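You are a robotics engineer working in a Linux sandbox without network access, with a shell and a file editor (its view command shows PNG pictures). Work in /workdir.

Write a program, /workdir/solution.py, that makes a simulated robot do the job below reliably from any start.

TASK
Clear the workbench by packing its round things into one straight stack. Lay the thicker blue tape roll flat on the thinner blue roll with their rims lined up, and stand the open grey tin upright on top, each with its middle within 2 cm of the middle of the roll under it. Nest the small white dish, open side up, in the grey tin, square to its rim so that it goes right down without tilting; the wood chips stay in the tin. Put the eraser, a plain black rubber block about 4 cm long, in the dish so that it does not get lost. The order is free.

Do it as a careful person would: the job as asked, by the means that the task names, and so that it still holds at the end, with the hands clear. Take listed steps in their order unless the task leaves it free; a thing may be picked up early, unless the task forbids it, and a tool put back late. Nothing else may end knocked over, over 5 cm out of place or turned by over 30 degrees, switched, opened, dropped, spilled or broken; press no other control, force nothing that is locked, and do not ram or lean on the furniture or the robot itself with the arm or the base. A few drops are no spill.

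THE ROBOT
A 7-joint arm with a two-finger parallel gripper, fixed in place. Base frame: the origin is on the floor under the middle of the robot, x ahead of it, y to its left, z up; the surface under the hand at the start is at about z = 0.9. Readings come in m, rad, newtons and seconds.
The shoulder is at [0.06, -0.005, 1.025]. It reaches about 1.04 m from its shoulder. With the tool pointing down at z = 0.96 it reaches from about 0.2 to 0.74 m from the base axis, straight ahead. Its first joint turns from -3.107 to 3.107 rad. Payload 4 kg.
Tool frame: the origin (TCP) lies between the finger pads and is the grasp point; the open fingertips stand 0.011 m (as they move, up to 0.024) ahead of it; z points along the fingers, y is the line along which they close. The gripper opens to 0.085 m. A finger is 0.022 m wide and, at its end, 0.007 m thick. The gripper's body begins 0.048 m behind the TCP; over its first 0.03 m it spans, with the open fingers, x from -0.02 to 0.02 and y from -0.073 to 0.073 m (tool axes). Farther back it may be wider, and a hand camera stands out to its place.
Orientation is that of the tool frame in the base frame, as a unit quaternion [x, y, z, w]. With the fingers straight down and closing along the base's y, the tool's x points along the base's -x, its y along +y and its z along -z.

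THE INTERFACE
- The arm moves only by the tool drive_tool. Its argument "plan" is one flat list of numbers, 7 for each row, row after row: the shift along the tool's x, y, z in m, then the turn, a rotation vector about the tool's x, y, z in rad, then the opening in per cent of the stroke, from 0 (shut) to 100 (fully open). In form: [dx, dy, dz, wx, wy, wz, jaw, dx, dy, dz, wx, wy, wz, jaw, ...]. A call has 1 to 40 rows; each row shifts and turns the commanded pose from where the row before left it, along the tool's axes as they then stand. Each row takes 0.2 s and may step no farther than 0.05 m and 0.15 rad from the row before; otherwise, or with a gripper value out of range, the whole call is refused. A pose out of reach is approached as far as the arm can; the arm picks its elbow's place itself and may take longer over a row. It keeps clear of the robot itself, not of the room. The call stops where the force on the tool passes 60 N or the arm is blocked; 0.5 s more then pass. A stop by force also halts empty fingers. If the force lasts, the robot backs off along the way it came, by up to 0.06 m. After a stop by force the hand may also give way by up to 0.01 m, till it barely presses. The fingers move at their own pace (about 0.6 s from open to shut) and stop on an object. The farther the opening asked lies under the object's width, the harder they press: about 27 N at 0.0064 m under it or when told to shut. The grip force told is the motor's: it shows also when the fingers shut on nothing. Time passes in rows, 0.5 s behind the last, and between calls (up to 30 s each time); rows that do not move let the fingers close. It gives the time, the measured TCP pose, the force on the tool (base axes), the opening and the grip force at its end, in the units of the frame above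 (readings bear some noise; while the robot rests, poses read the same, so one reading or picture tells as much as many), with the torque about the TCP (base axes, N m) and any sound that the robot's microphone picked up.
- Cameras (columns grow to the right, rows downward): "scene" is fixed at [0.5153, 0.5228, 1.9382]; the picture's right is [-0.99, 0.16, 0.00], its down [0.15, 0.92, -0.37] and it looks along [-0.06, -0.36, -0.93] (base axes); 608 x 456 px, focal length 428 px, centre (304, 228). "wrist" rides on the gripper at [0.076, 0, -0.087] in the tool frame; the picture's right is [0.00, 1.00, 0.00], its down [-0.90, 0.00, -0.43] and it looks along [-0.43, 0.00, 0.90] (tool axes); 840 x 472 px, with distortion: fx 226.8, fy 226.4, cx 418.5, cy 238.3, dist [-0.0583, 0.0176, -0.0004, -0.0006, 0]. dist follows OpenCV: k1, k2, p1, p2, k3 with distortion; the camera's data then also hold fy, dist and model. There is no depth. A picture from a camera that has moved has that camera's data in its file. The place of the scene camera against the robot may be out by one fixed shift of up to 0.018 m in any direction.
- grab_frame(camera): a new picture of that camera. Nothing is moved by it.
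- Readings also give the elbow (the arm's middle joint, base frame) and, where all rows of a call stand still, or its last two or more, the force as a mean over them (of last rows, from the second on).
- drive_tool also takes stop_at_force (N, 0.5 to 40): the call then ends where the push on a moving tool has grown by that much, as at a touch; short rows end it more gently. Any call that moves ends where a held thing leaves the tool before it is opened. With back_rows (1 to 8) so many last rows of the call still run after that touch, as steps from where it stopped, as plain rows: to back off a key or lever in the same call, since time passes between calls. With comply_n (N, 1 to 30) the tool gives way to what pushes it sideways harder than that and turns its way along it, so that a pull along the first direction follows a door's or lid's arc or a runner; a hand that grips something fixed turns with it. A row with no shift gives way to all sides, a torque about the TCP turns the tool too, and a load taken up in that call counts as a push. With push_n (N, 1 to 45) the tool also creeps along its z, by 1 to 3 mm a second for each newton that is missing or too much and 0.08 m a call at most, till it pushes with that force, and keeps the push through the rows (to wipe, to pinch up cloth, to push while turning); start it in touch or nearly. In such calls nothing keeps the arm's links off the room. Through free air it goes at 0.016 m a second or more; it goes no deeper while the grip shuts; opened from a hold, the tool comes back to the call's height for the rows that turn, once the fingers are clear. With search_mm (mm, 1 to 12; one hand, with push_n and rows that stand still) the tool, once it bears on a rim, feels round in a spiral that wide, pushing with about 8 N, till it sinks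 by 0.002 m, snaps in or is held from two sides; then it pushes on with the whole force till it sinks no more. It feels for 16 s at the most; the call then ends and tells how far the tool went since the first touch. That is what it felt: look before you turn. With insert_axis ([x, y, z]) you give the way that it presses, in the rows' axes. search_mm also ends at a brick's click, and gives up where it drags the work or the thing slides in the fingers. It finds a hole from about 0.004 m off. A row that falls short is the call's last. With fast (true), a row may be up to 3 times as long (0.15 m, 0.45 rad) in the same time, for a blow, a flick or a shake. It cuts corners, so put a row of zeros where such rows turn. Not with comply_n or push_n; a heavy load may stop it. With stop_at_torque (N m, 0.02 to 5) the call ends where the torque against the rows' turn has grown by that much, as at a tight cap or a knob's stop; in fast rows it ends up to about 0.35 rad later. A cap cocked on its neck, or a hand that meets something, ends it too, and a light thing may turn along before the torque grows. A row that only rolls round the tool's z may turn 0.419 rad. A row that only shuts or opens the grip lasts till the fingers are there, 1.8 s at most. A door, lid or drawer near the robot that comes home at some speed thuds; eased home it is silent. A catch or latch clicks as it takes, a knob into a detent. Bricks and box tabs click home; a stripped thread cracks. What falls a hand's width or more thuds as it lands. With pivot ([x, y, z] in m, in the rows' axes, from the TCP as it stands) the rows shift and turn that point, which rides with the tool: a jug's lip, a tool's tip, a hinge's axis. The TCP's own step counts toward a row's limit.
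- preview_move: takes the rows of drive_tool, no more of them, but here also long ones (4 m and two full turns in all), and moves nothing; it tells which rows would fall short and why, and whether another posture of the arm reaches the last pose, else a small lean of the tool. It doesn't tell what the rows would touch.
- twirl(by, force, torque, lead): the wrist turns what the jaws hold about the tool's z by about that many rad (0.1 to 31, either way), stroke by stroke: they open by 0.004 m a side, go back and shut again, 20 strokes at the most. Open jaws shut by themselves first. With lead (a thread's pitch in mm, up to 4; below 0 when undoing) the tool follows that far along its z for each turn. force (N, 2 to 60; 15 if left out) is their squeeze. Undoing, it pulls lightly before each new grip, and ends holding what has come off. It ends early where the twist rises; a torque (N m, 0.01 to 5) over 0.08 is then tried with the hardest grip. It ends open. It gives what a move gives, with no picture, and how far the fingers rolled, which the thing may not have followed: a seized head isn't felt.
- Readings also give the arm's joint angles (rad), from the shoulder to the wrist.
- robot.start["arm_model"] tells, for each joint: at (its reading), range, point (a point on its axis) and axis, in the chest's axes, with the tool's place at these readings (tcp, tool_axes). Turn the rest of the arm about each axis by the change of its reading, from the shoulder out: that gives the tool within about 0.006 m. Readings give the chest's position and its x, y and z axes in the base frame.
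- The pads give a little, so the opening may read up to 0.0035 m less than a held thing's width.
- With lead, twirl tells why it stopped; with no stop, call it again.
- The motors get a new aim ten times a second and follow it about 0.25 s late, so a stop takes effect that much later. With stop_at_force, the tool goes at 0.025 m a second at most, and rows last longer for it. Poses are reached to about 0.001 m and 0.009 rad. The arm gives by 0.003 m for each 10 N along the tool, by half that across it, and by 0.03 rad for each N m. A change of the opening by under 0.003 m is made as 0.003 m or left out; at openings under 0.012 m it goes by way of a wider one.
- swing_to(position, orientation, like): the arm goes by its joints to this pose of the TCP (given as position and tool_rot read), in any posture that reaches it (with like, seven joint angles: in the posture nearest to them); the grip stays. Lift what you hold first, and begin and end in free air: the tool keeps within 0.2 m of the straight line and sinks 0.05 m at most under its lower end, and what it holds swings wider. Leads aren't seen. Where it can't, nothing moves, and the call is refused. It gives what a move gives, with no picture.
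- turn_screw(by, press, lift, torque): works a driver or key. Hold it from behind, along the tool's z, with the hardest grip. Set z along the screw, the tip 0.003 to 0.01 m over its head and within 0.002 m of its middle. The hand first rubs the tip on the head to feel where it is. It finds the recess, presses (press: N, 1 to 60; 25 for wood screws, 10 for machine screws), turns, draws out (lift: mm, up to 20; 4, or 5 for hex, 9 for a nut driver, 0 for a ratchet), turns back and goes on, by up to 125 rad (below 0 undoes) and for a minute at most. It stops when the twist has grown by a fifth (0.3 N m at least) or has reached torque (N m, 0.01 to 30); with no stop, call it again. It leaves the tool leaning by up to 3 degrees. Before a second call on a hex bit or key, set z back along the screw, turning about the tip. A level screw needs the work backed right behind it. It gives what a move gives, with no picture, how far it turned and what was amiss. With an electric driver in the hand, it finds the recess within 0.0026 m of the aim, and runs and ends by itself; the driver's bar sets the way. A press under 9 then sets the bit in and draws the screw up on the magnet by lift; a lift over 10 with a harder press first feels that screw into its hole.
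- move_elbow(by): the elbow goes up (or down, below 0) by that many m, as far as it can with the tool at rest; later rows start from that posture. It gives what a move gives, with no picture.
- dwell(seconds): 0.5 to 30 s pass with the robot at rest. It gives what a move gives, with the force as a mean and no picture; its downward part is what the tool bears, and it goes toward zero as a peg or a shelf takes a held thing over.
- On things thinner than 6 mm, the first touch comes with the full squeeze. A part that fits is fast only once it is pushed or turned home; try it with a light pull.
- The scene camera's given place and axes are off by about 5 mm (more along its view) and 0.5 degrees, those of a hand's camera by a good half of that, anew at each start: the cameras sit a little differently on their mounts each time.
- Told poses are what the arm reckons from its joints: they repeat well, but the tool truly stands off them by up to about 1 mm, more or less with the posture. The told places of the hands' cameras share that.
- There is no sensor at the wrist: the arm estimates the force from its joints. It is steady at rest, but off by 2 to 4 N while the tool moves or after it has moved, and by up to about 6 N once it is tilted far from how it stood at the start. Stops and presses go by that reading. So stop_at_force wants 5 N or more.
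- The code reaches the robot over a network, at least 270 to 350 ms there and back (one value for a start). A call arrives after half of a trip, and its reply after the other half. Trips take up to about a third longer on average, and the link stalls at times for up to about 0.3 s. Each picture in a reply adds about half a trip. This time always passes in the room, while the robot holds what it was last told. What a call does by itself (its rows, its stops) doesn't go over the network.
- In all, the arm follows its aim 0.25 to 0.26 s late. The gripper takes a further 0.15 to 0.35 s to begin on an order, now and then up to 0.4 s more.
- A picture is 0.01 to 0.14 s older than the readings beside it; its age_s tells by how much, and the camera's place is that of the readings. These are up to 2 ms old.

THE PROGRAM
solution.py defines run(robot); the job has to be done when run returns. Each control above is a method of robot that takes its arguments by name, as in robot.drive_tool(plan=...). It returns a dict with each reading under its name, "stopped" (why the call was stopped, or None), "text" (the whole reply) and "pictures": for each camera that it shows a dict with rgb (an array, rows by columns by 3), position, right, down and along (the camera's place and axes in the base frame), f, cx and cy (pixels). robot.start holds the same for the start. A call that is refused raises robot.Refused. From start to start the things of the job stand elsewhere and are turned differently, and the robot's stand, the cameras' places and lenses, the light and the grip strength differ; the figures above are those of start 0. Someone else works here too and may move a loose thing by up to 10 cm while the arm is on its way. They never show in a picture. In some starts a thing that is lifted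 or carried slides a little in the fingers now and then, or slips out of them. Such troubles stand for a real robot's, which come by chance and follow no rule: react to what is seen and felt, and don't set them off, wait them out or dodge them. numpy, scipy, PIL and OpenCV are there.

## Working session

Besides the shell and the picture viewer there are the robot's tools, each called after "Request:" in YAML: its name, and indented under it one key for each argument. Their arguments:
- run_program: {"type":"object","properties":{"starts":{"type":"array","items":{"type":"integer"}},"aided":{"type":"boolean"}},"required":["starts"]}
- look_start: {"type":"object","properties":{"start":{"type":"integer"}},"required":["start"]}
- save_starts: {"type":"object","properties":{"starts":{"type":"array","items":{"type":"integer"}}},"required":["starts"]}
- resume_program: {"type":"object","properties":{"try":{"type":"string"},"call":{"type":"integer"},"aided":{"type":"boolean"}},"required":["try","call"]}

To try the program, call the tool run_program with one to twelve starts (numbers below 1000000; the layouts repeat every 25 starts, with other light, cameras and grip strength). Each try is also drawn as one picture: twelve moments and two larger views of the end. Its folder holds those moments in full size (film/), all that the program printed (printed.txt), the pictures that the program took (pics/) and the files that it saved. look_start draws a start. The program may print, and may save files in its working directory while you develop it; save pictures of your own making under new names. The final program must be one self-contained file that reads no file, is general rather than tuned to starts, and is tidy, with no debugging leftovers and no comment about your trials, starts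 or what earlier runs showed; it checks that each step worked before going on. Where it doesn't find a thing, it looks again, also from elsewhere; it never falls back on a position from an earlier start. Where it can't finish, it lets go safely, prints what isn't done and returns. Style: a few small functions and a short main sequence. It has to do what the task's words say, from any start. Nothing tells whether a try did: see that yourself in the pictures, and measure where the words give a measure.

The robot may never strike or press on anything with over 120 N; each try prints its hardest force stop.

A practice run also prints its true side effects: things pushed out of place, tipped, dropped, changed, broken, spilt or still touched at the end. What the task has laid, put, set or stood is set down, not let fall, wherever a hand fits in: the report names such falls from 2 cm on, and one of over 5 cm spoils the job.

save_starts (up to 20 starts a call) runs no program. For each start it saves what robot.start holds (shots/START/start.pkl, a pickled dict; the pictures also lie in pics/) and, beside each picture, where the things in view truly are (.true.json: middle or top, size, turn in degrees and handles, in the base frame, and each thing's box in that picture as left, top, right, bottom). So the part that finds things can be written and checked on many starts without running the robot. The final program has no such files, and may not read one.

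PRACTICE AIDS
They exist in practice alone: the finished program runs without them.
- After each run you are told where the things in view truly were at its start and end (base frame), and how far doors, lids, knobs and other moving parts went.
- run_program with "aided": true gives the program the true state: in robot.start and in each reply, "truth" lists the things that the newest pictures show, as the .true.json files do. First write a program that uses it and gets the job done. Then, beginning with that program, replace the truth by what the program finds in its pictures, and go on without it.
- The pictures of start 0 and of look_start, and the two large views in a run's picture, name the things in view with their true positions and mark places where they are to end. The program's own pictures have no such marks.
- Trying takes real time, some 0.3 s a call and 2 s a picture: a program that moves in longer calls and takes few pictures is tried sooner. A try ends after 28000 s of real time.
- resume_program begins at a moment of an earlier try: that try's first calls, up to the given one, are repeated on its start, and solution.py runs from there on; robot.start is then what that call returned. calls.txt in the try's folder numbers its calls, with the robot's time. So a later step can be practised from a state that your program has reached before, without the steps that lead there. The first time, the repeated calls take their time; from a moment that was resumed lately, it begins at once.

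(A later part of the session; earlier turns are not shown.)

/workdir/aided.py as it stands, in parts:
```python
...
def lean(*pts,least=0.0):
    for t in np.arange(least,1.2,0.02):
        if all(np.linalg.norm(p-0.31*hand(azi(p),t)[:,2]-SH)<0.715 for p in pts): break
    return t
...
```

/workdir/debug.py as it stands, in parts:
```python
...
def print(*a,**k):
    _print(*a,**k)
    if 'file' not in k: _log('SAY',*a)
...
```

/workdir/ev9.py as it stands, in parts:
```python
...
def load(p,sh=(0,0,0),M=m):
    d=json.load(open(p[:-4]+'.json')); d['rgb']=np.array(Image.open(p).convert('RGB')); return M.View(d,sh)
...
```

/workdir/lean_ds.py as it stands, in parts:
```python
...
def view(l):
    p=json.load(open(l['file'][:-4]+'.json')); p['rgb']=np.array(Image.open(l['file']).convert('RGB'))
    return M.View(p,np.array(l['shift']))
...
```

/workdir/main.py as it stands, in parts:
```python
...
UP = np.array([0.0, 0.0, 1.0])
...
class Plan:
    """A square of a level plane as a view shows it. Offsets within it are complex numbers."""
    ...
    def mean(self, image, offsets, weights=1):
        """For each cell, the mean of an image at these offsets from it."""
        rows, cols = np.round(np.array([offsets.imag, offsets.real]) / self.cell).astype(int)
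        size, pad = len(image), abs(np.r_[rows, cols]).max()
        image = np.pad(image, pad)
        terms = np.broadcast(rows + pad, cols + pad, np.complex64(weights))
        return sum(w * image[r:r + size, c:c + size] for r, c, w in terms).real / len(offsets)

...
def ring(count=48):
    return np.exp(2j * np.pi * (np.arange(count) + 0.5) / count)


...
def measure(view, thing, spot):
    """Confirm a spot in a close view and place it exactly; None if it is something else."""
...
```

View /workdir/v/m.png

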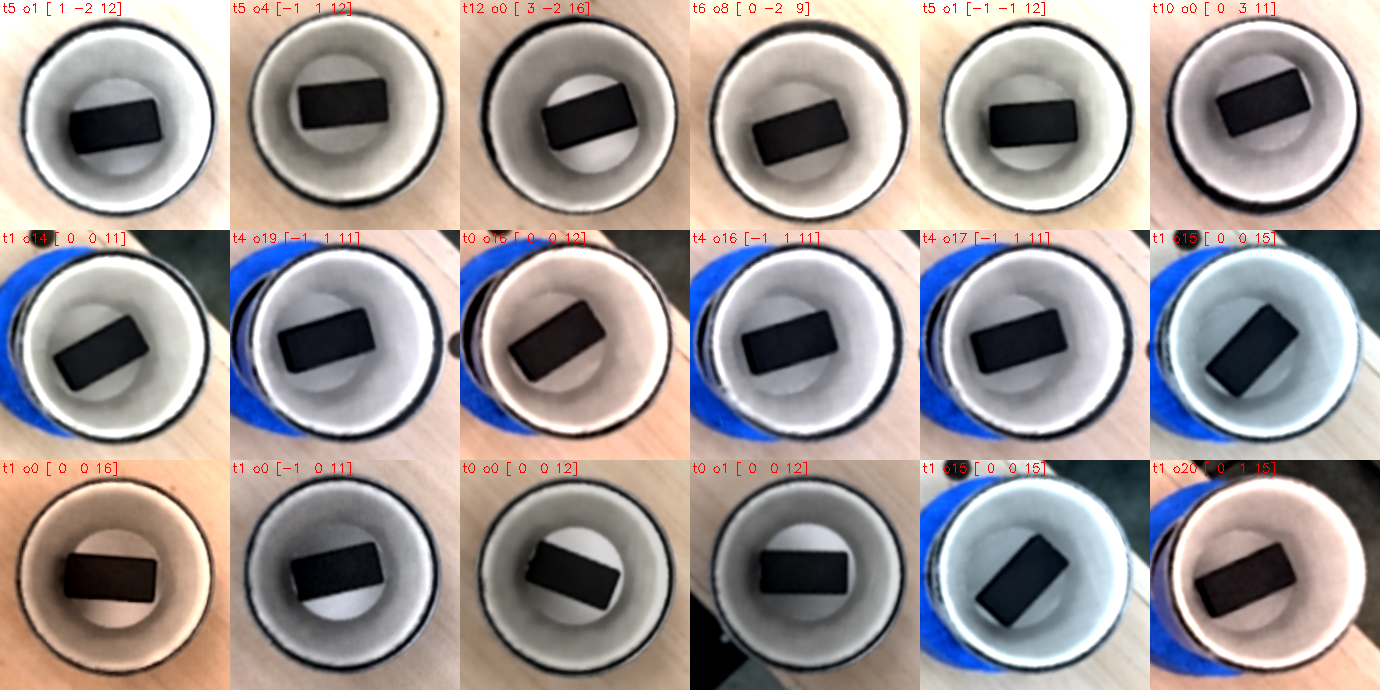

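```bash
cd /workdir && cat > lean_e.py <<'E'
import pickle,numpy as np,cv2,sys
import main as M
from main import Plan,ring,UP
from lean_ds import view
from scipy.ndimage import minimum_filter
np.set_printoptions(precision=2,suppress=True,linewidth=170)
D=pickle.load(open('lean.pkl','rb'))
def score(view,centre,radius,eps,reach=0.009,plan=None):
    plan=plan or Plan(view,centre,radius+0.012,0.0004)
    dy,dx=np.gradient(np.log(plan.light+0.05))
    slope=(dx+1j*dy)*(minimum_filter(plan.light,13)>0.45*np.median(plan.light) if radius<0.03 else 1)
    s=plan.mean(slope/(abs(slope)+eps),radius*ring(96),-ring(96).conj())*(abs(plan.offsets)<reach)
    return plan,s
if __name__=='__main__':
    lev=[l for l in D if l['truth']['dish']['tilt']<=1][::12]
    for l in lev:
        v=view(l); c=np.array(l['truth']['dish']['centre'])+0.0185*UP
        rs=np.arange(0.034,0.040,0.0004); p=Plan(v,c,0.052,0.0004); a=[score(v,c,r,0.1,plan=p)[1].max() for r in rs]
        fs=np.arange(0.019,0.026,0.0004); p=Plan(v,c-0.033*UP,0.038,0.0004); b=[score(v,c,r,0.01,plan=p)[1].max() for r in fs]
        print('obl %2.0f rim %.4f %.2f floor %.4f %.2f'%(l['obl'],rs[np.argmax(a)],max(a),fs[np.argmax(b)],max(b)),np.array(b))
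E
python3 lean_e.py
```

```text
obl  0 rim 0.0372 0.76 floor 0.0234 0.60 [0.3  0.31 0.29 0.29 0.3  0.32 0.35 0.35 0.43 0.56 0.59 0.6  0.58 0.48 0.23 0.14 0.08 0.03]
obl  1 rim 0.0368 0.65 floor 0.0234 0.69 [0.34 0.36 0.37 0.38 0.41 0.44 0.48 0.54 0.61 0.65 0.69 0.69 0.69 0.67 0.55 0.29 0.13 0.05]
obl  0 rim 0.0372 0.62 floor 0.0234 0.70 [0.39 0.4  0.4  0.43 0.44 0.46 0.49 0.53 0.61 0.66 0.69 0.7  0.7  0.68 0.61 0.47 0.24 0.06]
obl  0 rim 0.0376 0.75 floor 0.0234 0.65 [0.35 0.35 0.37 0.38 0.39 0.43 0.44 0.46 0.51 0.59 0.64 0.65 0.64 0.61 0.5  0.32 0.18 0.04]
obl  1 rim 0.0372 0.75 floor 0.0238 0.70 [0.34 0.33 0.35 0.37 0.39 0.4  0.44 0.48 0.55 0.62 0.68 0.7  0.7  0.66 0.49 0.32 0.17 0.04]
obl  0 rim 0.0372 0.75 floor 0.0234 0.66 [ 0.35  0.35  0.37  0.38  0.4   0.42  0.43  0.46  0.52  0.59  0.63  0.66  0.65  0.62  0.43  0.2   0.07 -0.  ]
obl  2 rim 0.0372 0.61 floor 0.0234 0.57 [ 0.31  0.31  0.3   0.32  0.33  0.33  0.33  0.36  0.43  0.5   0.54  0.57  0.56  0.52  0.4   0.21  0.05 -0.  ]
obl  4 rim 0.0372 0.74 floor 0.0238 0.61 [0.33 0.32 0.34 0.35 0.36 0.37 0.37 0.39 0.42 0.51 0.57 0.59 0.61 0.58 0.34 0.1  0.03 0.  ]
obl  1 rim 0.0376 0.75 floor 0.0234 0.52 [0.28 0.29 0.29 0.3  0.31 0.31 0.31 0.31 0.38 0.47 0.52 0.52 0.5  0.44 0.27 0.07 0.03 0.01]
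obl  2 rim 0.0372 0.71 floor 0.0238 0.54 [0.29 0.29 0.3  0.31 0.32 0.34 0.35 0.4  0.46 0.48 0.49 0.52 0.54 0.54 0.4  0.14 0.05 0.  ]
obl  1 rim 0.0372 0.68 floor 0.0238 0.66 [ 0.32  0.34  0.33  0.33  0.35  0.38  0.4   0.44  0.49  0.56  0.59  0.62  0.66  0.65  0.48  0.15  0.01 -0.  ]
obl  0 rim 0.0368 0.66 floor 0.0234 0.57 [0.29 0.29 0.29 0.29 0.3  0.33 0.36 0.38 0.46 0.53 0.56 0.57 0.55 0.48 0.27 0.1  0.01 0.  ]
obl  0 rim 0.0372 0.74 floor 0.0238 0.62 [0.31 0.33 0.33 0.35 0.35 0.36 0.38 0.41 0.49 0.56 0.6  0.62 0.62 0.55 0.32 0.07 0.   0.  ]
obl  0 rim 0.0376 0.78 floor 0.0238 0.68 [0.32 0.34 0.33 0.31 0.34 0.36 0.38 0.39 0.46 0.59 0.67 0.68 0.68 0.63 0.4  0.23 0.16 0.12]
obl 17 rim 0.0372 0.68 floor 0.0226 0.28 [0.22 0.21 0.21 0.21 0.22 0.23 0.23 0.23 0.27 0.28 0.27 0.23 0.16 0.08 0.07 0.09 0.09 0.11]
obl  5 rim 0.0372 0.70 floor 0.0234 0.52 [0.36 0.35 0.37 0.37 0.39 0.41 0.42 0.44 0.41 0.47 0.51 0.52 0.49 0.41 0.21 0.16 0.08 0.03]
obl  5 rim 0.0372 0.80 floor 0.0234 0.52 [0.27 0.28 0.31 0.31 0.3  0.3  0.31 0.31 0.37 0.47 0.51 0.52 0.48 0.36 0.1  0.05 0.   0.  ]
obl  3 rim 0.0372 0.75 floor 0.0238 0.70 [0.34 0.35 0.35 0.34 0.36 0.39 0.41 0.44 0.49 0.57 0.63 0.67 0.7  0.67 0.46 0.13 0.06 0.01]
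obl 16 rim 0.0372 0.62 floor 0.0222 0.23 [0.16 0.16 0.18 0.2  0.21 0.2  0.19 0.21 0.23 0.22 0.19 0.2  0.17 0.1  0.01 0.   0.   0.  ]
obl  1 rim 0.0372 0.74 floor 0.0234 0.69 [0.31 0.29 0.31 0.33 0.34 0.37 0.38 0.42 0.47 0.59 0.65 0.69 0.67 0.64 0.45 0.22 0.09 0.01]
obl  0 rim 0.0372 0.69 floor 0.0234 0.63 [0.32 0.32 0.31 0.3  0.32 0.34 0.36 0.41 0.47 0.53 0.59 0.63 0.62 0.56 0.32 0.1  0.   0.  ]
```

```bash
cd /workdir && cat > lean_f.py <<'E'
import pickle,numpy as np,sys
from lean_e import *
def peak(plan,s):
    return plan.grid[s>=s.max()-0.03].mean(0), s.max()
R=[]
for l in D:
    v=view(l); T=l['truth']; c=np.array(T['tin']['centre'])+0.032*UP
    rim,a=peak(*score(v,c,0.0372,0.1))
    fl,b=peak(*score(v,rim-0.033*UP,0.0235,0.01))
    rel=np.subtract(T['dish']['centre'],T['tin']['centre'])*1000
    u=(c-v.eye)[:2]; 
    R.append([T['dish']['tilt'],l['obl'],*rel,*((fl-rim)[:2]*1000),a,b,*(u/np.linalg.norm(u)),*((rim-np.array(T['dish']['centre']))[:2]*1000)])
R=np.array(R); np.save('lean.npy',R)
E
time python3 lean_f.py; python3 - <<'E'
import numpy as np
np.set_printoptions(precision=2,suppress=True,linewidth=170)
R=np.load('/workdir/lean.npy'); m=np.hypot(R[:,5],R[:,6])
for name,k in (('top',R[:,1]<8),('obl',R[:,1]>=8)):
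    print(name)
    for t in np.unique(R[k,0]):
        q=k&(R[:,0]==t); print(' ',int(t),q.sum(),np.percentile(m[q],[0,10,50,90,100]),'score',R[q,8].min().round(2))
q=(R[:,1]>=12)&(R[:,0]<=1); print('along view',np.percentile((R[q,5:7]*R[q,9:11]).sum(1),[0,10,50,90,100]))
q=R[:,0]>=4; print('dir err',np.percentile(abs(np.degrees(np.angle((R[q,5]+1j*R[q,6])/(R[q,2]+1j*R[q,3]+1e-6)))),[10,50,90,100]))
E
```

```text
top
  0 46 [0.1  0.21 0.32 0.55 0.87] score 0.47
  1 178 [0.07 0.27 0.58 0.99 1.38] score 0.41
  2 82 [0.21 0.75 1.1  1.33 1.7 ] score 0.3
  3 47 [1.1  1.33 1.63 1.91 2.73] score 0.39
  4 28 [1.58 1.78 2.09 2.4  2.67] score 0.3
  5 16 [0.23 0.72 2.74 2.98 3.26] score 0.27
  6 3 [2.83 2.85 2.91 3.28 3.37] score 0.27
  7 4 [3.31 3.37 3.58 4.06 4.23] score 0.19
  9 1 [4.89 4.89 4.89 4.89 4.89] score 0.55
  10 1 [5.66 5.66 5.66 5.66 5.66] score 0.44
  11 2 [5.36 5.36 5.37 5.37 5.38] score 0.32
  12 1 [6.17 6.17 6.17 6.17 6.17] score 0.55
  13 2 [6.51 6.52 6.56 6.61 6.62] score 0.55
  15 1 [7.3 7.3 7.3 7.3 7.3] score 0.53
obl
  0 5 [0.26 0.32 0.58 1.14 1.3 ] score 0.19
  1 20 [0.06 0.23 0.63 2.61 4.93] score 0.1
  2 12 [0.47 0.75 1.16 1.62 2.1 ] score 0.21
  3 29 [0.14 0.48 1.59 2.13 3.48] score 0.13
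  4 31 [0.31 0.95 1.57 3.39 7.61] score 0.09
  6 5 [2.92 2.92 3.12 3.18 3.19] score 0.33
along view [-4.67 -0.08  0.48  1.88  2.53]
dir err [  3.94  16.76 114.84 135.99]
real	0m22.745s
user	0m22.358s
sys	0m0.268s
```

```bash
cd /workdir && cat > lean_g.py <<'E'
import pickle,numpy as np,sys
from lean_e import *
def peak(plan,s):
    return plan.grid[s>=s.max()-0.03].mean(0), s.max()
R0=np.load('lean.npy'); R=[]
for l,r0 in zip(D,R0):
    v=view(l); T=l['truth']; c=np.array(T['tin']['centre'])+0.03*UP
    sg=M.measure(v,M.TIN,c+[0.001,-0.001,0])
    if sg is None: print('none',l['file']); continue
    fl,b=peak(*score(v,sg.top-0.033*UP,0.0235,0.01))
    rel=np.subtract(T['dish']['centre'],T['tin']['centre'])*1000
    off=(fl-sg.top)[:2]*1000
    R.append([T['dish']['tilt'],l['obl'],*rel,*off,c[2],b,*r0[5:7]])
    if c[2]<1 and abs(np.hypot(*r0[5:7])/0.53-T['dish']['tilt'])>1.8: print(l['file'],T['dish']['tilt'],'obl %.0f'%l['obl'],rel,r0[5:9],off)
R=np.array(R); m=np.hypot(R[:,5],R[:,6]); m0=np.hypot(R[:,9],R[:,10]); k=R[:,7]<1
print('bench obl',np.percentile(R[k,1],[50,80,90,100]))
for t in np.unique(R[k,0]):
    q=k&(R[:,0]==t); print(' ',int(t),q.sum(),np.percentile(m[q],[0,10,50,90,100]),np.percentile(m0[q],[0,10,50,90,100]),'score',R[q,8].min().round(2))
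E
python3 lean_g.py
```

```text
runs/026_start122/pics/120_wrist.png 5 obl 1 [-1. -1. 12.] [ 0.5  -1.    0.16  0.32] [-1.43 -1.97]
runs/042_start512/pics/155_wrist.png 5 obl 1 [ 0.  2. 11.] [-0.22 -0.06  0.14  0.27] [0.02 2.26]
runs/042_start512/pics/163_wrist.png 5 obl 1 [ 0.  1. 11.] [-0.3  -0.1   0.13  0.27] [-0.3  2.2]
runs/042_start512/pics/174_wrist.png 3 obl 1 [ 0.  1. 10.] [-2.5   1.1   0.11  0.39] [-0.1  1.5]
bench obl [ 0.68  3.22  4.55 16.51]
  0 39 [0.1  0.23 0.42 0.62 1.08] [0.1  0.19 0.32 0.54 0.87] score 0.47
  1 151 [0.1  0.27 0.59 1.08 1.48] [0.07 0.3  0.59 0.95 1.38] score 0.42
  2 70 [0.27 0.74 1.02 1.41 1.61] [0.21 0.81 1.12 1.34 1.7 ] score 0.36
  3 45 [0.91 1.17 1.5  1.88 2.2 ] [1.1  1.32 1.63 1.92 2.73] score 0.42
  4 27 [1.44 1.6  1.9  2.3  2.77] [1.64 1.83 2.09 2.41 2.67] score 0.31
  5 15 [2.12 2.22 2.43 2.65 2.79] [0.23 0.64 2.75 2.99 3.26] score 0.33
  6 7 [2.52 2.63 2.72 2.95 3.  ] [2.83 2.88 2.92 3.26 3.37] score 0.33
  7 3 [3.15 3.16 3.16 3.69 3.82] [3.52 3.55 3.65 4.11 4.23] score 0.2
  9 1 [4.84 4.84 4.84 4.84 4.84] [4.89 4.89 4.89 4.89 4.89] score 0.53
  10 1 [4.67 4.67 4.67 4.67 4.67] [5.66 5.66 5.66 5.66 5.66] score 0.47
  11 2 [5.11 5.12 5.14 5.17 5.18] [5.36 5.36 5.37 5.37 5.38] score 0.33
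  12 1 [5.88 5.88 5.88 5.88 5.88] [6.17 6.17 6.17 6.17 6.17] score 0.55
  13 2 [5.9  5.93 6.06 6.18 6.21] [6.51 6.52 6.56 6.61 6.62] score 0.55
```

```bash
cd /workdir && cmp main.py solution.py; cmp main.py main_v5.py; wc -l main.py && sed -n 1,380p main.py
```

```text
710 main.py
"""Stack the tape rolls and the tin, with the dish in the tin and the eraser in the dish."""
from collections import namedtuple
from contextlib import suppress
from itertools import product

import cv2
import numpy as np
from scipy.ndimage import maximum_filter
from scipy.optimize import least_squares
from scipy.spatial import ConvexHull
from scipy.spatial.transform import Rotation

UP = np.array([0.0, 0.0, 1.0])
SHOULDER = np.array([0.06, -0.005, 1.025])
CAMERA = np.array([0.076, 0.0, -0.087])  # the wrist camera, in tool axes
HAND_LENGTH = 0.31  # wrist to TCP
ARM_LENGTH = 0.715  # shoulder to wrist, with the elbow still a little bent
OPEN = 0.085
FINGER_WIDTH = 0.022
TABLE = 0.9
TRAVEL = TABLE + 0.14  # TCP height at which hand and load pass over the bench
TOUCH, PRESS = 6, 15  # N
MAX_ATTEMPTS, MAX_VAIN_SEARCHES = 15, 6

# radius: of the circle that shows best from above (on a roll, where tape meets core)
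# rests: heights over the table at which the thing's foot is looked for
Thing = namedtuple('Thing', 'name radius height rests')
THIN = Thing('thin roll', 0.0415, 0.025, (0.0,))
THICK = Thing('thick roll', 0.0391, 0.048, (0.0, 0.012, 0.024, 0.036, 0.048, 0.06))
TIN = Thing('tin', 0.039, 0.06, (0.0, THIN.height + THICK.height))
DISH = Thing('dish', 0.0371, 0.037, (0.0,))
ERASER = Thing('eraser', None, 0.012, (0.0, 0.012))
FALLEN = Thing('fallen dish', None, 0.03, (0.0,))  # on its side; the height is that of its middle
ERASER_FACES = (0.04, 0.019), (0.04, 0.012), (0.02, 0.012)
DISH_FOOT = 0.0257  # radius
ROLLS = THIN, THICK
STEPS = (THICK, THIN), (ERASER, DISH), (DISH, TIN), (TIN, THICK)

# approach, width, release: openings before, during and after the hold
# aside, depth: where the pads meet the thing, from the middle of its top
# bite: how far the fingertips reach past that point
# sink: how far the foot goes below the top of what receives it
# leeway: how much too early it may touch there, for having shifted in the fingers
Grip = namedtuple('Grip', 'approach width release aside depth bite sink leeway')
GRIPS = {
    THICK: Grip(0.045, 0.017, 0.04, 0.0432, 0.012, 0.016, 0.0, 0.018),
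    TIN: Grip(OPEN, 0.079, OPEN, 0.0, 0.012, 0.013, 0.0, 0.009),
    DISH: Grip(OPEN, 0.073, OPEN, 0.0, 0.001, 0.014, 0.022, 0.009),
    ERASER: Grip(0.034, 0.019, 0.025, 0.0, 0.006, 0.004, 0.031, 0.015),
}

Sighting = namedtuple('Sighting', 'top yaw view')
Load = namedtuple('Load', 'thing width foot origin')  # foot: in tool axes; origin: the pose of the grip


class Setback(Exception):
    """A step went wrong; the bench has to be looked at anew."""


# ---------------------------------------------------------------- geometry

def apart(a, b):
    return np.hypot(*(a - b)[:2])


def at_height(point, z):
    return np.array([point[0], point[1], z])


def bearing(point):
    return np.arctan2(point[1] - SHOULDER[1], point[0] - SHOULDER[0])


def polar(angle, distance, z):
    return at_height(SHOULDER + distance * np.array([np.cos(angle), np.sin(angle), 0.0]), z)


def turn(rotation_vector):
    return Rotation.from_rotvec(rotation_vector).as_matrix()


def turn_between(first, second):
    """The rotation vector, in the first axes, that leads to the second."""
    return Rotation.from_matrix(first.T @ second).as_rotvec()


def hand_axes(point, tilt=0.0, roll=0.0):
    """Fingers down and leaning away from the robot; unrolled, the camera is on the far side."""
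    return Rotation.from_euler('ZYX', [bearing(point), -tilt, np.pi]).as_matrix() @ turn(roll * UP)


def reachable(position, axes):
    return np.linalg.norm(position - HAND_LENGTH * axes[:, 2] - SHOULDER) < ARM_LENGTH


def least_tilt(works, start=0.0):
    for tilt in np.arange(start, 1.1, 0.02):
        if works(tilt):
            return tilt
    raise Setback('out of reach')


def fingertip(opening):
    """How far the fingertips stand ahead of the TCP."""
    return np.sqrt(0.0571 ** 2 - (opening / 2 - 0.0055) ** 2) - 0.0325


# ---------------------------------------------------------------- pictures

class View:
    """A picture together with the camera that took it."""

    def __init__(self, picture, shift=(0.0, 0.0, 0.0)):
        self.picture = picture
        self.rgb = cv2.GaussianBlur(np.asarray(picture['rgb'], np.float32), (0, 0), 0.6)
        self.axes = np.array([picture[key] for key in ('right', 'down', 'along')]).T
        self.eye = np.array(picture['position']) + self.axes @ shift
        self.white = np.percentile(self.rgb, 90)

    def colours(self, grid):
        """The colours at a grid of points in the base frame; NaN outside the picture."""
        pic, rays = self.picture, (grid - self.eye) @ self.axes
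        x, y = np.moveaxis(rays[..., :2] / np.maximum(rays[..., 2:], 0.01), -1, 0)
        k1, k2, p1, p2 = pic.get('dist', [0] * 4)[:4]
        rr = x * x + y * y
        gain = 1 + k1 * rr + k2 * rr * rr
        u = (x * gain + 2 * p1 * x * y + p2 * (rr + 2 * x * x)) * pic['f'] + pic['cx']
        v = (y * gain + 2 * p2 * x * y + p1 * (rr + 2 * y * y)) * pic.get('fy', pic['f']) + pic['cy']
        return cv2.remap(self.rgb, u.astype(np.float32), v.astype(np.float32), cv2.INTER_LINEAR,
                         borderValue=(np.nan,) * 3)

    def onto_level(self, points, z):
        """Slide points along their lines of sight to a height."""
        rays = points - self.eye
        return self.eye + rays * (z - self.eye[2]) / rays[..., 2:]


def blueness(rgb):
    return np.nan_to_num((rgb[..., 2] - rgb[..., 0]) / (rgb[..., 2] + rgb[..., 0] + 20))


def flat(offsets):
    """Complex offsets as level vectors."""
    return np.dstack([offsets.real, offsets.imag, 0 * offsets.real])


class Plan:
    """A square of a level plane as a view shows it. Offsets within it are complex numbers."""

    def __init__(self, view, centre, half, cell):
        ticks = np.arange(-half, half + cell / 2, cell)
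        self.view, self.centre, self.cell = view, centre, cell
        self.offsets = ticks + 1j * ticks[:, None]
        self.grid = centre + flat(self.offsets)
        rgb = view.colours(self.grid)
        self.light = np.nan_to_num(rgb.mean(2) / view.white)
        self.glow = np.nan_to_num(rgb.max(2) / view.white)  # of the strongest colour
        self.blue = blueness(rgb)
        dy, dx = np.gradient(cv2.GaussianBlur(np.log(rgb + 15), (0, 0), 0.7), axis=(0, 1))
        slope = np.nan_to_num(dx + 1j * dy)
        slope = 3 * slope - 2 * slope.mean(2, keepdims=True)  # hue counts more than shade
        self.edges = (slope ** 2).sum(2) / ((abs(slope) ** 2).sum(2) + 0.0012)

    def mean(self, image, offsets, weights=1):
        """For each cell, the mean of an image at these offsets from it."""
        rows, cols = np.round(np.array([offsets.imag, offsets.real]) / self.cell).astype(int)
        size, pad = len(image), abs(np.r_[rows, cols]).max()
        image = np.pad(image, pad)
        terms = np.broadcast(rows + pad, cols + pad, np.complex64(weights))
        return sum(w * image[r:r + size, c:c + size] for r, c, w in terms).real / len(offsets)

    def outline(self, offsets, normals):
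        """For each cell, how well edges follow this closed outline round it (1 at best)."""
        sides = [self.mean(self.edges, o, n.conj() ** 2)
                 for o, n in zip(np.split(offsets, 4), np.split(normals, 4))]
        return (np.mean(sides, 0) + np.min(sides, 0)) / 2


def ring(count=48):
    return np.exp(2j * np.pi * (np.arange(count) + 0.5) / count)


def round_score(plan, thing):
    """A circle of the thing's size, with blue round it if and only if it is a roll."""
    core, inner, fringe, outer = (plan.mean(plan.blue, size * thing.radius * ring(16))
                                  for size in (0.45, 0.82, 1.17, 1.5))
    if thing in ROLLS:
        coloured = fringe - inner > 0.2
    else:
        coloured = np.max([inner, fringe, outer], 0) - core < 0.27
    return plan.outline(thing.radius * ring(), ring()) * coloured


def eraser_score(plan, yaw):
    """An evenly black rectangle like a face of the eraser, on the bench, which is lighter than the floor."""
    normals, spin = np.repeat([1, 1j, -1, -1j], 8), np.exp(1j * yaw)
    square = normals * (1 + 1j * np.tile(np.linspace(-0.8, 0.8, 8), 4))
    scores = []
    for length, width in ERASER_FACES if plan.cell < 0.002 else ERASER_FACES[:1]:
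        offsets = (square.real * length + 1j * square.imag * width) / 2 * spin
        glow, power = (plan.mean(plan.glow ** n, 0.65 * offsets[::2]) for n in (1, 2))
        pale, mottled = glow / 0.3, np.sqrt(abs(power - glow ** 2)) / (20 * plan.cell)
        scores.append(plan.outline(offsets, normals * spin) / np.maximum(np.maximum(pale ** 2, mottled), 1))
    on_bench = np.minimum(plan.mean(np.minimum(plan.light, 0.5), 0.06 * ring(12)) / 0.4, 1)
    return np.max(scores, 0) * on_bench ** 2


def fallen_score(plan, yaw):
    """The outline of the dish on its side, mouth towards yaw: all of it, or its upturned half."""
    rims = np.r_[flat(DISH.radius * ring())[0] + DISH.height * UP, flat(DISH_FOOT * ring())[0]]
    lying = Rotation.from_euler('ZY', [yaw, np.arctan2(DISH.height, DISH.radius - DISH_FOOT)])
    scores = []
    for part in (rims, rims[rims[:, 0] < 0]):
        points = plan.centre + lying.apply(part - rims.mean(0))
        points = plan.view.onto_level(points, plan.centre[2]) - plan.centre
        corners = points[ConvexHull(points[:, :2]).vertices] @ [1, 1j, 0]
        way = abs(corners - np.roll(corners, 1)).cumsum()
        offsets = np.interp(np.arange(48) / 48 * way[-1], way, corners, period=way[-1])
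        normals = 1j * np.exp(1j * np.angle(np.roll(offsets, 1) - np.roll(offsets, -1)))
        scores.append(plan.outline(offsets, normals) * plan.mean(plan.light > 0.42, 0.6 * offsets[::4]))
    return np.maximum(*scores)


def turned_scores(plan, thing, step):
    """For a thing that is not round: yaws so many degrees apart, and the scores at each."""
    score, span = (eraser_score, 180) if thing is ERASER else (fallen_score, 360)
    yaws = np.radians(range(0, span, step))
    return yaws, np.array([score(plan, yaw) for yaw in yaws])


def spots(views, thing, rests, centre, half, cell, least):
    """The places in these views that look like the thing's top, best first."""
    found = []
    for view, rest in product(views, rests):
        plan = Plan(view, at_height(centre, TABLE + rest + thing.height), half, cell)
        score = round_score(plan, thing) if thing.radius else turned_scores(plan, thing, 10)[1].max(0)
        peaks = (score == maximum_filter(score, int(0.03 / cell))) & (score > least)
        found += zip(score[peaks], plan.grid[peaks])
    best = []
    for _, spot in sorted(found, key=lambda item: -item[0]):
        ahead = abs(bearing(spot)) < 2.0 and 0.25 < apart(spot, SHOULDER) < 0.95
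        if ahead and all(apart(spot, other) > 0.04 for other in best):
            best.append(spot)
    return best


def edge_points(view, thing, top, reach):
    """The strongest edge on each spoke of the thing's circle, within reach of it."""
    grid = top + flat((thing.radius + np.arange(-reach, reach, 0.0002)) * ring(120)[:, None])
    slope = np.nan_to_num(np.gradient(view.colours(grid), axis=1))
    if thing in ROLLS:
        strength = slope[..., 2] - slope[..., 0]
    else:
        strength = np.linalg.norm(3 * slope - 2 * slope.mean(2, keepdims=True), axis=2)
    best = strength.argmax(1)
    clear = (best > 0) & (best < grid.shape[1] - 1) & (strength.max(1) > 0.4)
    return grid[np.arange(len(grid)), best][clear]


def fit_rim(view, thing, top):
    """Fit the thing's circle to a view: its middle, and the share of it that fits."""
    def misfit(shift):
        middle = top + shift
        return np.linalg.norm(view.onto_level(points, middle[2]) - middle, axis=1) - thing.radius

    shift = np.zeros(3)
    for reach in (0.012 if thing in ROLLS else 0.005, 0.004, 0.002, 0.0012):
        points = edge_points(view, thing, top + shift, reach)
        shift = least_squares(lambda x: np.r_[misfit(x), 0.05 * x], shift, loss='cauchy',
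                              f_scale=0.0005, x_scale=0.001).x
    return top + shift, np.sum(abs(misfit(shift)) < 0.0007) / 120


def measure_turned(view, thing, spot):
    plan, folds = Plan(view, spot, 0.07, 0.001), 2 if thing is ERASER else 1
    yaws, scores = turned_scores(plan, thing, 3)
    scores *= abs(plan.offsets) < 0.005
    k, row, col = np.nonzero(scores >= 0.9 * scores.max())
    yaw = np.angle(np.exp(1j * folds * yaws[k]).sum()) / folds
    return Sighting(plan.grid[row, col].mean(0), yaw, view) if scores.max() > 0.55 else None


def measure(view, thing, spot):
    """Confirm a spot in a close view and place it exactly; None if it is something else."""
    if not thing.radius:
        return measure_turned(view, thing, spot)
    top, share = fit_rim(view, thing, spot)
    if thing in ROLLS:  # at a height where it cannot lie, it is the other roll
        sighting = Sighting(top, 0.0, view)
        fits = -0.006 < top[2] - TABLE - thing.height < max(thing.rests) + 0.006
    else:
        sighting = Sighting(view.onto_level(top, spot[2]), 0.0, view)
        fits = abs(top[2] - spot[2]) < 0.018 and (spot[2] > TABLE + 0.1 or not ringed_in_blue(sighting))
    return sighting if share > 0.55 and fits and not (thing is DISH and shows_chips(sighting)) else None


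def ringed_in_blue(sighting):
    spokes = sighting.top + flat(np.arange(0.02, 0.08, 0.002) * ring(24)[:, None])
    bluest = blueness(sighting.view.colours(spokes)).max(1)
    return np.mean(bluest > np.median(inside(sighting)[1]) + 0.25) > 0.6


def inside(sighting):
    """Lightness and blueness of what lies within the rim of the dish or the tin."""
    plan = Plan(sighting.view, sighting.top, 0.03, 0.001)
    disc = abs(plan.offsets) < 0.03
    return plan.light[disc], plan.blue[disc]


def shows_chips(sighting):
    light, blue = inside(sighting)
    return np.mean((blue < np.median(blue) - 0.1) & (light > 0.45 * np.median(light))) > 0.06


def shows_eraser(sighting):
    light, _ = inside(sighting)
    return np.mean(light < 0.45 * np.median(light)) > 0.04


# ---------------------------------------------------------------- the arm

class Arm:
    """Moves the tool in base coordinates and keeps track of what it holds."""

    def __init__(self, robot):
        self.robot, self.opening, self.load = robot, OPEN, None
        self.camera_shift, self.dish_load = np.zeros(3), None
        self.tin_lifted, self.dropped = False, None
        self.take_pose(robot.start)

    def take_pose(self, reply):
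        self.position = np.array(reply['position'])
        self.axes = Rotation.from_quat(reply['tool_rot']).as_matrix()
        self.width = reply['gripper_width']

    @property
    def clearance(self):
        """The TCP height that is safe now: out of the hand, a lifted tin may be on the stack."""
        holds_tin = self.load is not None and self.load.thing is TIN
        return TRAVEL + TIN.height if self.tin_lifted and not holds_tin else TRAVEL

    def keeps_level(self):
        return self.load is not None and self.load.thing is not ERASER

    def unfold(self):
        """Swing into the plain elbow-up posture, in which no joint is near its end."""
        for aside, distance in ((0.0, 0.35), (0.0, 0.45), (0.5, 0.35), (-0.5, 0.35)):
            position = polar(bearing(self.position) + aside, distance, TABLE + 0.35)
            with suppress(self.robot.Refused):
                self.take_pose(self.robot.swing_to(
                    position=position.tolist(),
                    orientation=Rotation.from_matrix(hand_axes(position)).as_quat().tolist(),
                    like=[bearing(position), 0.0, 0.0, 1.5, 0.0, 1.6, 0.0]))
                return

    def rows(self, position, axes, step):
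        """A plan that goes round the robot's axis, so it neither cuts in nor winds the wrist."""
        ends = np.array([[bearing(p), apart(p, SHOULDER), p[2]] for p in (self.position, position)])
        swing, outward, rise = ends[1] - ends[0]
        twist = turn_between(turn(swing * UP) @ self.axes, axes)
        length = np.linalg.norm([swing * ends[:, 1].max(), outward, rise])
        count = int(min(40, 1 + max(length / step, (abs(swing) + np.linalg.norm(twist)) / 0.14)))
        plan, here, facing = [], self.position, self.axes
        for part in np.arange(1, count + 1) / count:
            there = polar(*(ends[0] + part * (ends[1] - ends[0])))
            turned = turn(part * swing * UP) @ self.axes @ turn(part * twist)
            plan += [*facing.T @ (there - here), *turn_between(facing, turned), 100 * (self.opening / OPEN)]
            here, facing = there, turned
        return [float(value) for value in plan]

    def check_load(self):
        """Notice a slip. When the tin slips, the fingers may close on the dish in it instead."""
        thing = self.load.thing
        if thing is TIN and self.dish_load and abs(self.width - GRIPS[DISH].width) < 0.0025:
            self.load = self.dish_load._replace(width=self.width)
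            raise Setback('the tin slipped and left the dish in the fingers')
        if abs(self.width - self.load.width) > 0.005:
            self.load, self.dropped = None, thing
            raise Setback(f'the {thing.name} slipped out of the fingers')
```

```bash
cd /workdir && sed -n 380,720p main.py
```

```text
    def drive(self, plan, guard):
        """Run a plan, check that the load is still there, and tell what stopped it, if anything."""
        try:
            reply = self.robot.drive_tool(plan=plan, **guard)
        except self.robot.Refused as refusal:
            raise Setback(str(refusal)) from refusal
        self.take_pose(reply)
        if self.load:
            self.check_load()
        return reply['stopped']

    def move(self, position, axes=None, step=0.04, **guard):
        """Go to a pose; with a guard, tell whether a touch ended the move."""
        axes = self.axes if axes is None else axes
        for _ in range(2):
            stopped = self.drive(self.rows(position, axes, step), guard)
            miss = np.linalg.norm(self.position - position)
            if guard and (stopped or miss > 0.007):
                return True
            if stopped:
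                raise Setback(stopped)
            if miss < 0.003:  # the next rows start from the commanded pose, not the measured one
                self.position, self.axes = position, axes
            if miss < 0.007:
                return False
        raise Setback('the arm fell short')

    def set_fingers(self, opening):
        self.opening = opening
        self.move(self.position)

    def within_reach(self, position, axes):
        """This pose, leaned as far as the reach demands and the load allows."""
        sideways = hand_axes(position)[:, 1]
        tilt = least_tilt(lambda t: reachable(position, turn(t * sideways) @ axes))
        if self.keeps_level() and tilt > 0.05:
            raise Setback(f'cannot carry the {self.load.thing.name} that far')
        return position, turn(tilt * sideways) @ axes

    def travel(self, position, axes):
        """Go above a pose, over the top of everything on the bench."""
        if self.position[2] < self.clearance - 0.003:
            self.move(*self.within_reach(at_height(self.position, self.clearance), self.axes), step=0.02)
        self.move(*self.within_reach(at_height(position, max(position[2], self.clearance)), axes))

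    def withdraw(self):
        home = polar(bearing(self.position), 0.45, TABLE + 0.3)
        self.travel(home, hand_axes(home))

    def settle(self, position, axes, beyond, force=TOUCH):
        """Come down on a pose until something touches, and tell how high above it that was."""
        self.travel(position + 0.03 * UP, axes)
        touched = self.move(position + 0.02 * UP, axes, step=0.004, stop_at_force=TOUCH)
        touched = touched or self.move(position - beyond * UP, step=0.003, stop_at_force=force)
        return self.position[2] - position[2] if touched else -np.inf

    def facing(self, point):
        """The present axes, swung round the robot towards a point."""
        return turn((bearing(point) - bearing(self.position)) * UP) @ self.axes

    def picture(self, camera):
        return self.robot.grab_frame(camera=camera)['pictures'][camera]

    def look_at(self, point, height=0.08, tilt=0.0, roll=0.0):
        """Picture a point from above, along the fingers, so that they hide none of it."""
        def pose(axes):
            beside = point - axes @ CAMERA
            z = max(self.clearance, point[2] + height)
            return beside + axes[:, 2] * (z - beside[2]) / axes[2, 2], axes

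        if self.keeps_level():
            axes = self.facing(point)
        else:
            tilt = least_tilt(lambda t: reachable(*pose(hand_axes(point, t, roll))), tilt)
            axes = hand_axes(point, tilt, roll)
        self.travel(*pose(axes))
        return View(self.picture('wrist'), self.camera_shift)


# ---------------------------------------------------------------- finding things

class Bench:
    """What has been seen where."""

    def __init__(self, arm):
        self.arm, self.seen, self.doubted, self.vain_searches = arm, {}, set(), 0
        self.overview = View(arm.picture('scene'))  # shows what the arm hides later

    def taken(self, spot, thing):
        """Whether another round thing stands there."""
        others = (seen.top for other, seen in self.seen.items() if other.radius and other is not thing)
        return any(apart(spot, top) < 0.04 for top in others)

    def likely(self, thing, centre, half, *views):
        """The best few spots in wide views; those where something else stands come last."""
        found = spots(views, thing, thing.rests, centre, half, 0.0025, 0.35)[:3 * len(views)]
        return sorted(found, key=lambda spot: self.taken(spot, thing))

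    def guesses(self, thing):
        """Where the thing was, then what a higher look, the scene camera and a sweep suggest."""
        if thing in self.seen:
            last = self.seen[thing].top
            yield last
            yield from self.likely(thing, last, 0.25, self.arm.look_at(last, 0.2))
        scene = View(self.arm.picture('scene'))
        yield from self.likely(thing, SHOULDER + [0.4, 0, 0], 0.9, scene, self.overview)
        for angle in (0.0, 0.7, 1.4, -0.7, -1.4):
            middle = polar(angle, 0.65, TABLE)
            yield from self.likely(thing, middle, 0.4, self.arm.look_at(middle, 0.27, 0.3))

    def rests(self, thing, place):
        """Where the rolls are, tin and dish cannot be on the bench, though circles show down there."""
        on_rolls = thing in (TIN, DISH) and apart(place, self.seen[THICK].top) < 0.04
        return thing.rests[1:] if on_rolls else thing.rests

    def inspect(self, thing, guess):
        for _ in range(3):
            view = self.arm.look_at(guess)
            found = spots([view], thing, self.rests(thing, guess), guess, 0.15, 0.0015, 0.45)
            if not found:
                return None
            if np.linalg.norm(found[0] - guess) < 0.02:
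                return measure(view, thing, found[0])
            guess = found[0]
        return None

    def find(self, thing):
        """Look for a thing now; the hand ends above it."""
        for guess in self.guesses(thing):
            sighting = self.inspect(thing, guess)
            if sighting and (thing.radius or not self.taken(sighting.top, thing)):
                self.seen[thing] = sighting
                self.doubted.discard(thing)
                if thing is TIN:
                    self.arm.tin_lifted = sighting.top[2] > TABLE + 0.1
                return sighting
        self.vain_searches += 1
        raise Setback(f'cannot find the {thing.name}')

    def recall(self, thing):
        return self.seen[thing] if thing in self.seen and thing not in self.doubted else self.find(thing)


def calibrate(arm, bench):
    """Shift the wrist camera so that views of the thick roll from all sides agree."""
    guess = bench.find(THICK).top
    views = [arm.look_at(guess, tilt=tilt, roll=roll)
             for tilt, roll in ((0, -1.4), (0, 0), (0, 1.4), (0.6, 0))]
    tops = np.concatenate([fit_rim(view, THICK, guess)[0] for view in views])
    system = np.vstack([np.c_[np.eye(3), -view.axes] for view in views])
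    solution = np.linalg.lstsq(system, tops, rcond=None)[0]
    bench.doubted |= set(ROLLS)
    if abs(system @ solution - tops).max() > 0.002 or abs(solution[3:]).max() > 0.011:
        bench.seen[THIN] = bench.seen.pop(THICK)  # it may be the other roll, so try the others first
        raise Setback('the views of the thick roll do not agree')
    arm.camera_shift = solution[3:]


# ---------------------------------------------------------------- handling things

def roll_across(sighting):
    """The least roll of the hand with which the fingers close across a thing's axis."""
    return (bearing(sighting.top) - sighting.yaw + np.pi / 2) % np.pi - np.pi / 2


def grip_pose(thing, sighting, tilt):
    grip = GRIPS[thing]
    axes = hand_axes(sighting.top, tilt, roll_across(sighting) if thing is ERASER else 0.0)
    offset = [0.0, grip.aside, grip.bite - fingertip(grip.width)]
    return sighting.top - grip.depth * UP + axes @ offset, axes


def pick(arm, thing, sighting, destination):
    """Take a thing, with the hand leaning just enough to bring it level to its destination."""
    def works(tilt):
        if thing is ERASER:  # it need not stay level
            position, axes = grip_pose(thing, sighting, tilt)
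            return reachable(position + 0.03 * UP, axes)
        poses = [grip_pose(thing, end, tilt) for end in (sighting, destination)]
        return all(reachable(at_height(position, arm.clearance + 0.015), axes) for position, axes in poses)

    grip = GRIPS[thing]
    position, axes = grip_pose(thing, sighting, least_tilt(works))
    arm.opening = grip.approach
    doubt = 0.012 if thing is ERASER else 0.0  # its height is felt, with the fingertips beside it
    if arm.settle(position, axes, doubt) > doubt + 0.004:
        raise Setback(f'a finger came down on the {thing.name}')
    foot = axes.T @ (sighting.top - thing.height * UP - position)
    if thing is ERASER:
        position, foot = arm.position + 0.002 * UP, (fingertip(grip.width) + 0.001) * UP
        arm.move(position)
    arm.set_fingers(max(grip.width - 0.013, 0.0))
    if abs(arm.width - grip.width) > (0.01 if thing is ERASER else 0.005):  # it may lie on its edge
        arm.set_fingers(grip.approach)
        raise Setback(f'the fingers missed the {thing.name}')
    arm.load = Load(thing, arm.width, foot, (position, axes))
    arm.tin_lifted |= thing is TIN
    if thing is DISH:
        arm.dish_load = arm.load
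    arm.move(position + 0.025 * UP, step=0.01)


def let_go(arm):
    thing = arm.load.thing
    if thing is ERASER:  # the dish is narrowest at its floor, where opening fingers would wedge
        arm.move(arm.position + 0.004 * UP)
    arm.load = None
    arm.set_fingers(GRIPS[thing].release)
    arm.move(*arm.within_reach(arm.position + 0.035 * UP, arm.axes), step=0.01)


def put_back(arm):
    arm.settle(*arm.load.origin, 0.012)
    let_go(arm)


def lower_onto(arm, point):
    """Lower the load's foot onto a point, and tell whether it came to bear where it should."""
    thing, axes = arm.load.thing, arm.facing(point)
    if thing is ERASER:
        axes = arm.within_reach(point + 0.04 * UP, hand_axes(point))[1]
    if thing is TIN:  # it is barely wider than the roll's hole: a little aside, its edge cannot drop in
        point = point + 0.006 * axes[:, 1]
    position = point - GRIPS[thing].sink * UP - axes @ arm.load.foot
    return -np.inf < arm.settle(position, axes, 0.012) < GRIPS[thing].leeway


def press_rim(arm, top, veer):
    """Press on the rim of the dish in the tin, with one fingertip on either side."""
    def pose(tilt):
        axes = turn(veer * UP) @ hand_axes(top, tilt)
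        return top + axes @ [FINGER_WIDTH / 2, 0.0, -fingertip(arm.opening)], axes

    arm.opening = 0.067
    tilt = least_tilt(lambda t: reachable(pose(t)[0] + 0.03 * UP, pose(t)[1]), 0.1)
    arm.settle(*pose(tilt), beyond=0.012, force=PRESS)
    arm.opening = arm.width  # fingers that move down here drag the dish along
    arm.move(arm.position + 0.02 * UP, step=0.005)
    arm.opening = OPEN


def level_dish(arm, bench):
    for veer in (-0.75, 0.75):
        press_rim(arm, bench.find(TIN).top, veer)
    arm.dropped = None


def upright_dish(arm, bench):
    """Find the dish. If it lies on its side, push its upper rim until it tips onto its foot."""
    with suppress(Setback):
        return bench.recall(DISH)
    if DISH in bench.seen:
        bench.seen[FALLEN] = bench.seen.pop(DISH)
    fallen = bench.seen[DISH] = bench.find(FALLEN)
    bench.doubted.add(DISH)
    rim, mouth = at_height(fallen.top, TABLE + 0.06 + fingertip(0.0)), turn(fallen.yaw * UP)[:, 0]
    axes = hand_axes(rim, 0.0, roll_across(fallen))
    arm.opening = 0.0
    if arm.settle(*arm.within_reach(rim + 0.04 * mouth, axes), 0.0) < 0.002:
        arm.move(*arm.within_reach(rim - 0.012 * mouth, axes), step=0.004, stop_at_force=TOUCH)
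    arm.opening = OPEN
    return bench.find(DISH)


def transfer(arm, bench, thing, onto):
    if thing is TIN and arm.dropped is TIN:  # its fall may have tilted the dish
        level_dish(arm, bench)
    destination = bench.recall(onto)
    source = bench.find(thing)
    bench.doubted |= {thing, onto} - {THIN}
    pick(arm, thing, source, destination)
    destination = bench.find(onto)
    if not lower_onto(arm, destination.top):
        raise Setback(f'the {thing.name} did not come to rest on the {onto.name}')
    let_go(arm)
    if thing is DISH:
        level_dish(arm, bench)
    bench.seen[thing] = source._replace(top=destination.top + (thing.height - GRIPS[thing].sink) * UP)
    bench.doubted |= {onto} - set(ROLLS)


def steps_left(arm, bench, slack):
    """What remains to be done, as the bench looks now; the rolls may be out of line by slack."""
    if arm.tin_lifted and bench.recall(TIN).top[2] > TABLE + 0.1:  # it hides the rolls
        bench.doubted -= set(ROLLS)
    thin, thick = bench.recall(THIN).top, bench.recall(THICK).top
    if apart(thick, thin) > slack or abs(thick[2] - thin[2] - THICK.height) > 0.007:
        return STEPS
    tin = bench.recall(TIN)
    if shows_chips(tin):
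        return STEPS[2:] if shows_eraser(upright_dish(arm, bench)) else STEPS[1:]
    if not shows_eraser(tin):
        return (ERASER, TIN), (TIN, THICK)
    return STEPS[3:] if apart(tin.top, thick) > 0.014 else ()


def recover(arm):
    """Set down what is still held and get clear of the bench."""
    with suppress(Setback):
        if arm.load:
            put_back(arm)
    with suppress(Setback):
        if arm.load:
            let_go(arm)
        arm.withdraw()
        arm.unfold()


def run(robot):
    arm = Arm(robot)
    bench = Bench(arm)
    arm.unfold()
    for attempt in range(MAX_ATTEMPTS):
        steps = STEPS
        try:
            if not arm.camera_shift.any():
                calibrate(arm, bench)
            steps = steps_left(arm, bench, 0.004 + 0.001 * attempt)
            if not steps:
                break
            transfer(arm, bench, *steps[0])
        except Setback as trouble:
            print('Setback:', trouble)
            recover(arm)
            if bench.vain_searches >= MAX_VAIN_SEARCHES:
                break
    with suppress(Setback):
        arm.withdraw()
    undone = ', '.join(f'{thing.name} to {onto.name}' for thing, onto in steps)
    print(f'Not done or not confirmed: {undone}.' if steps else 'Done.')
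```

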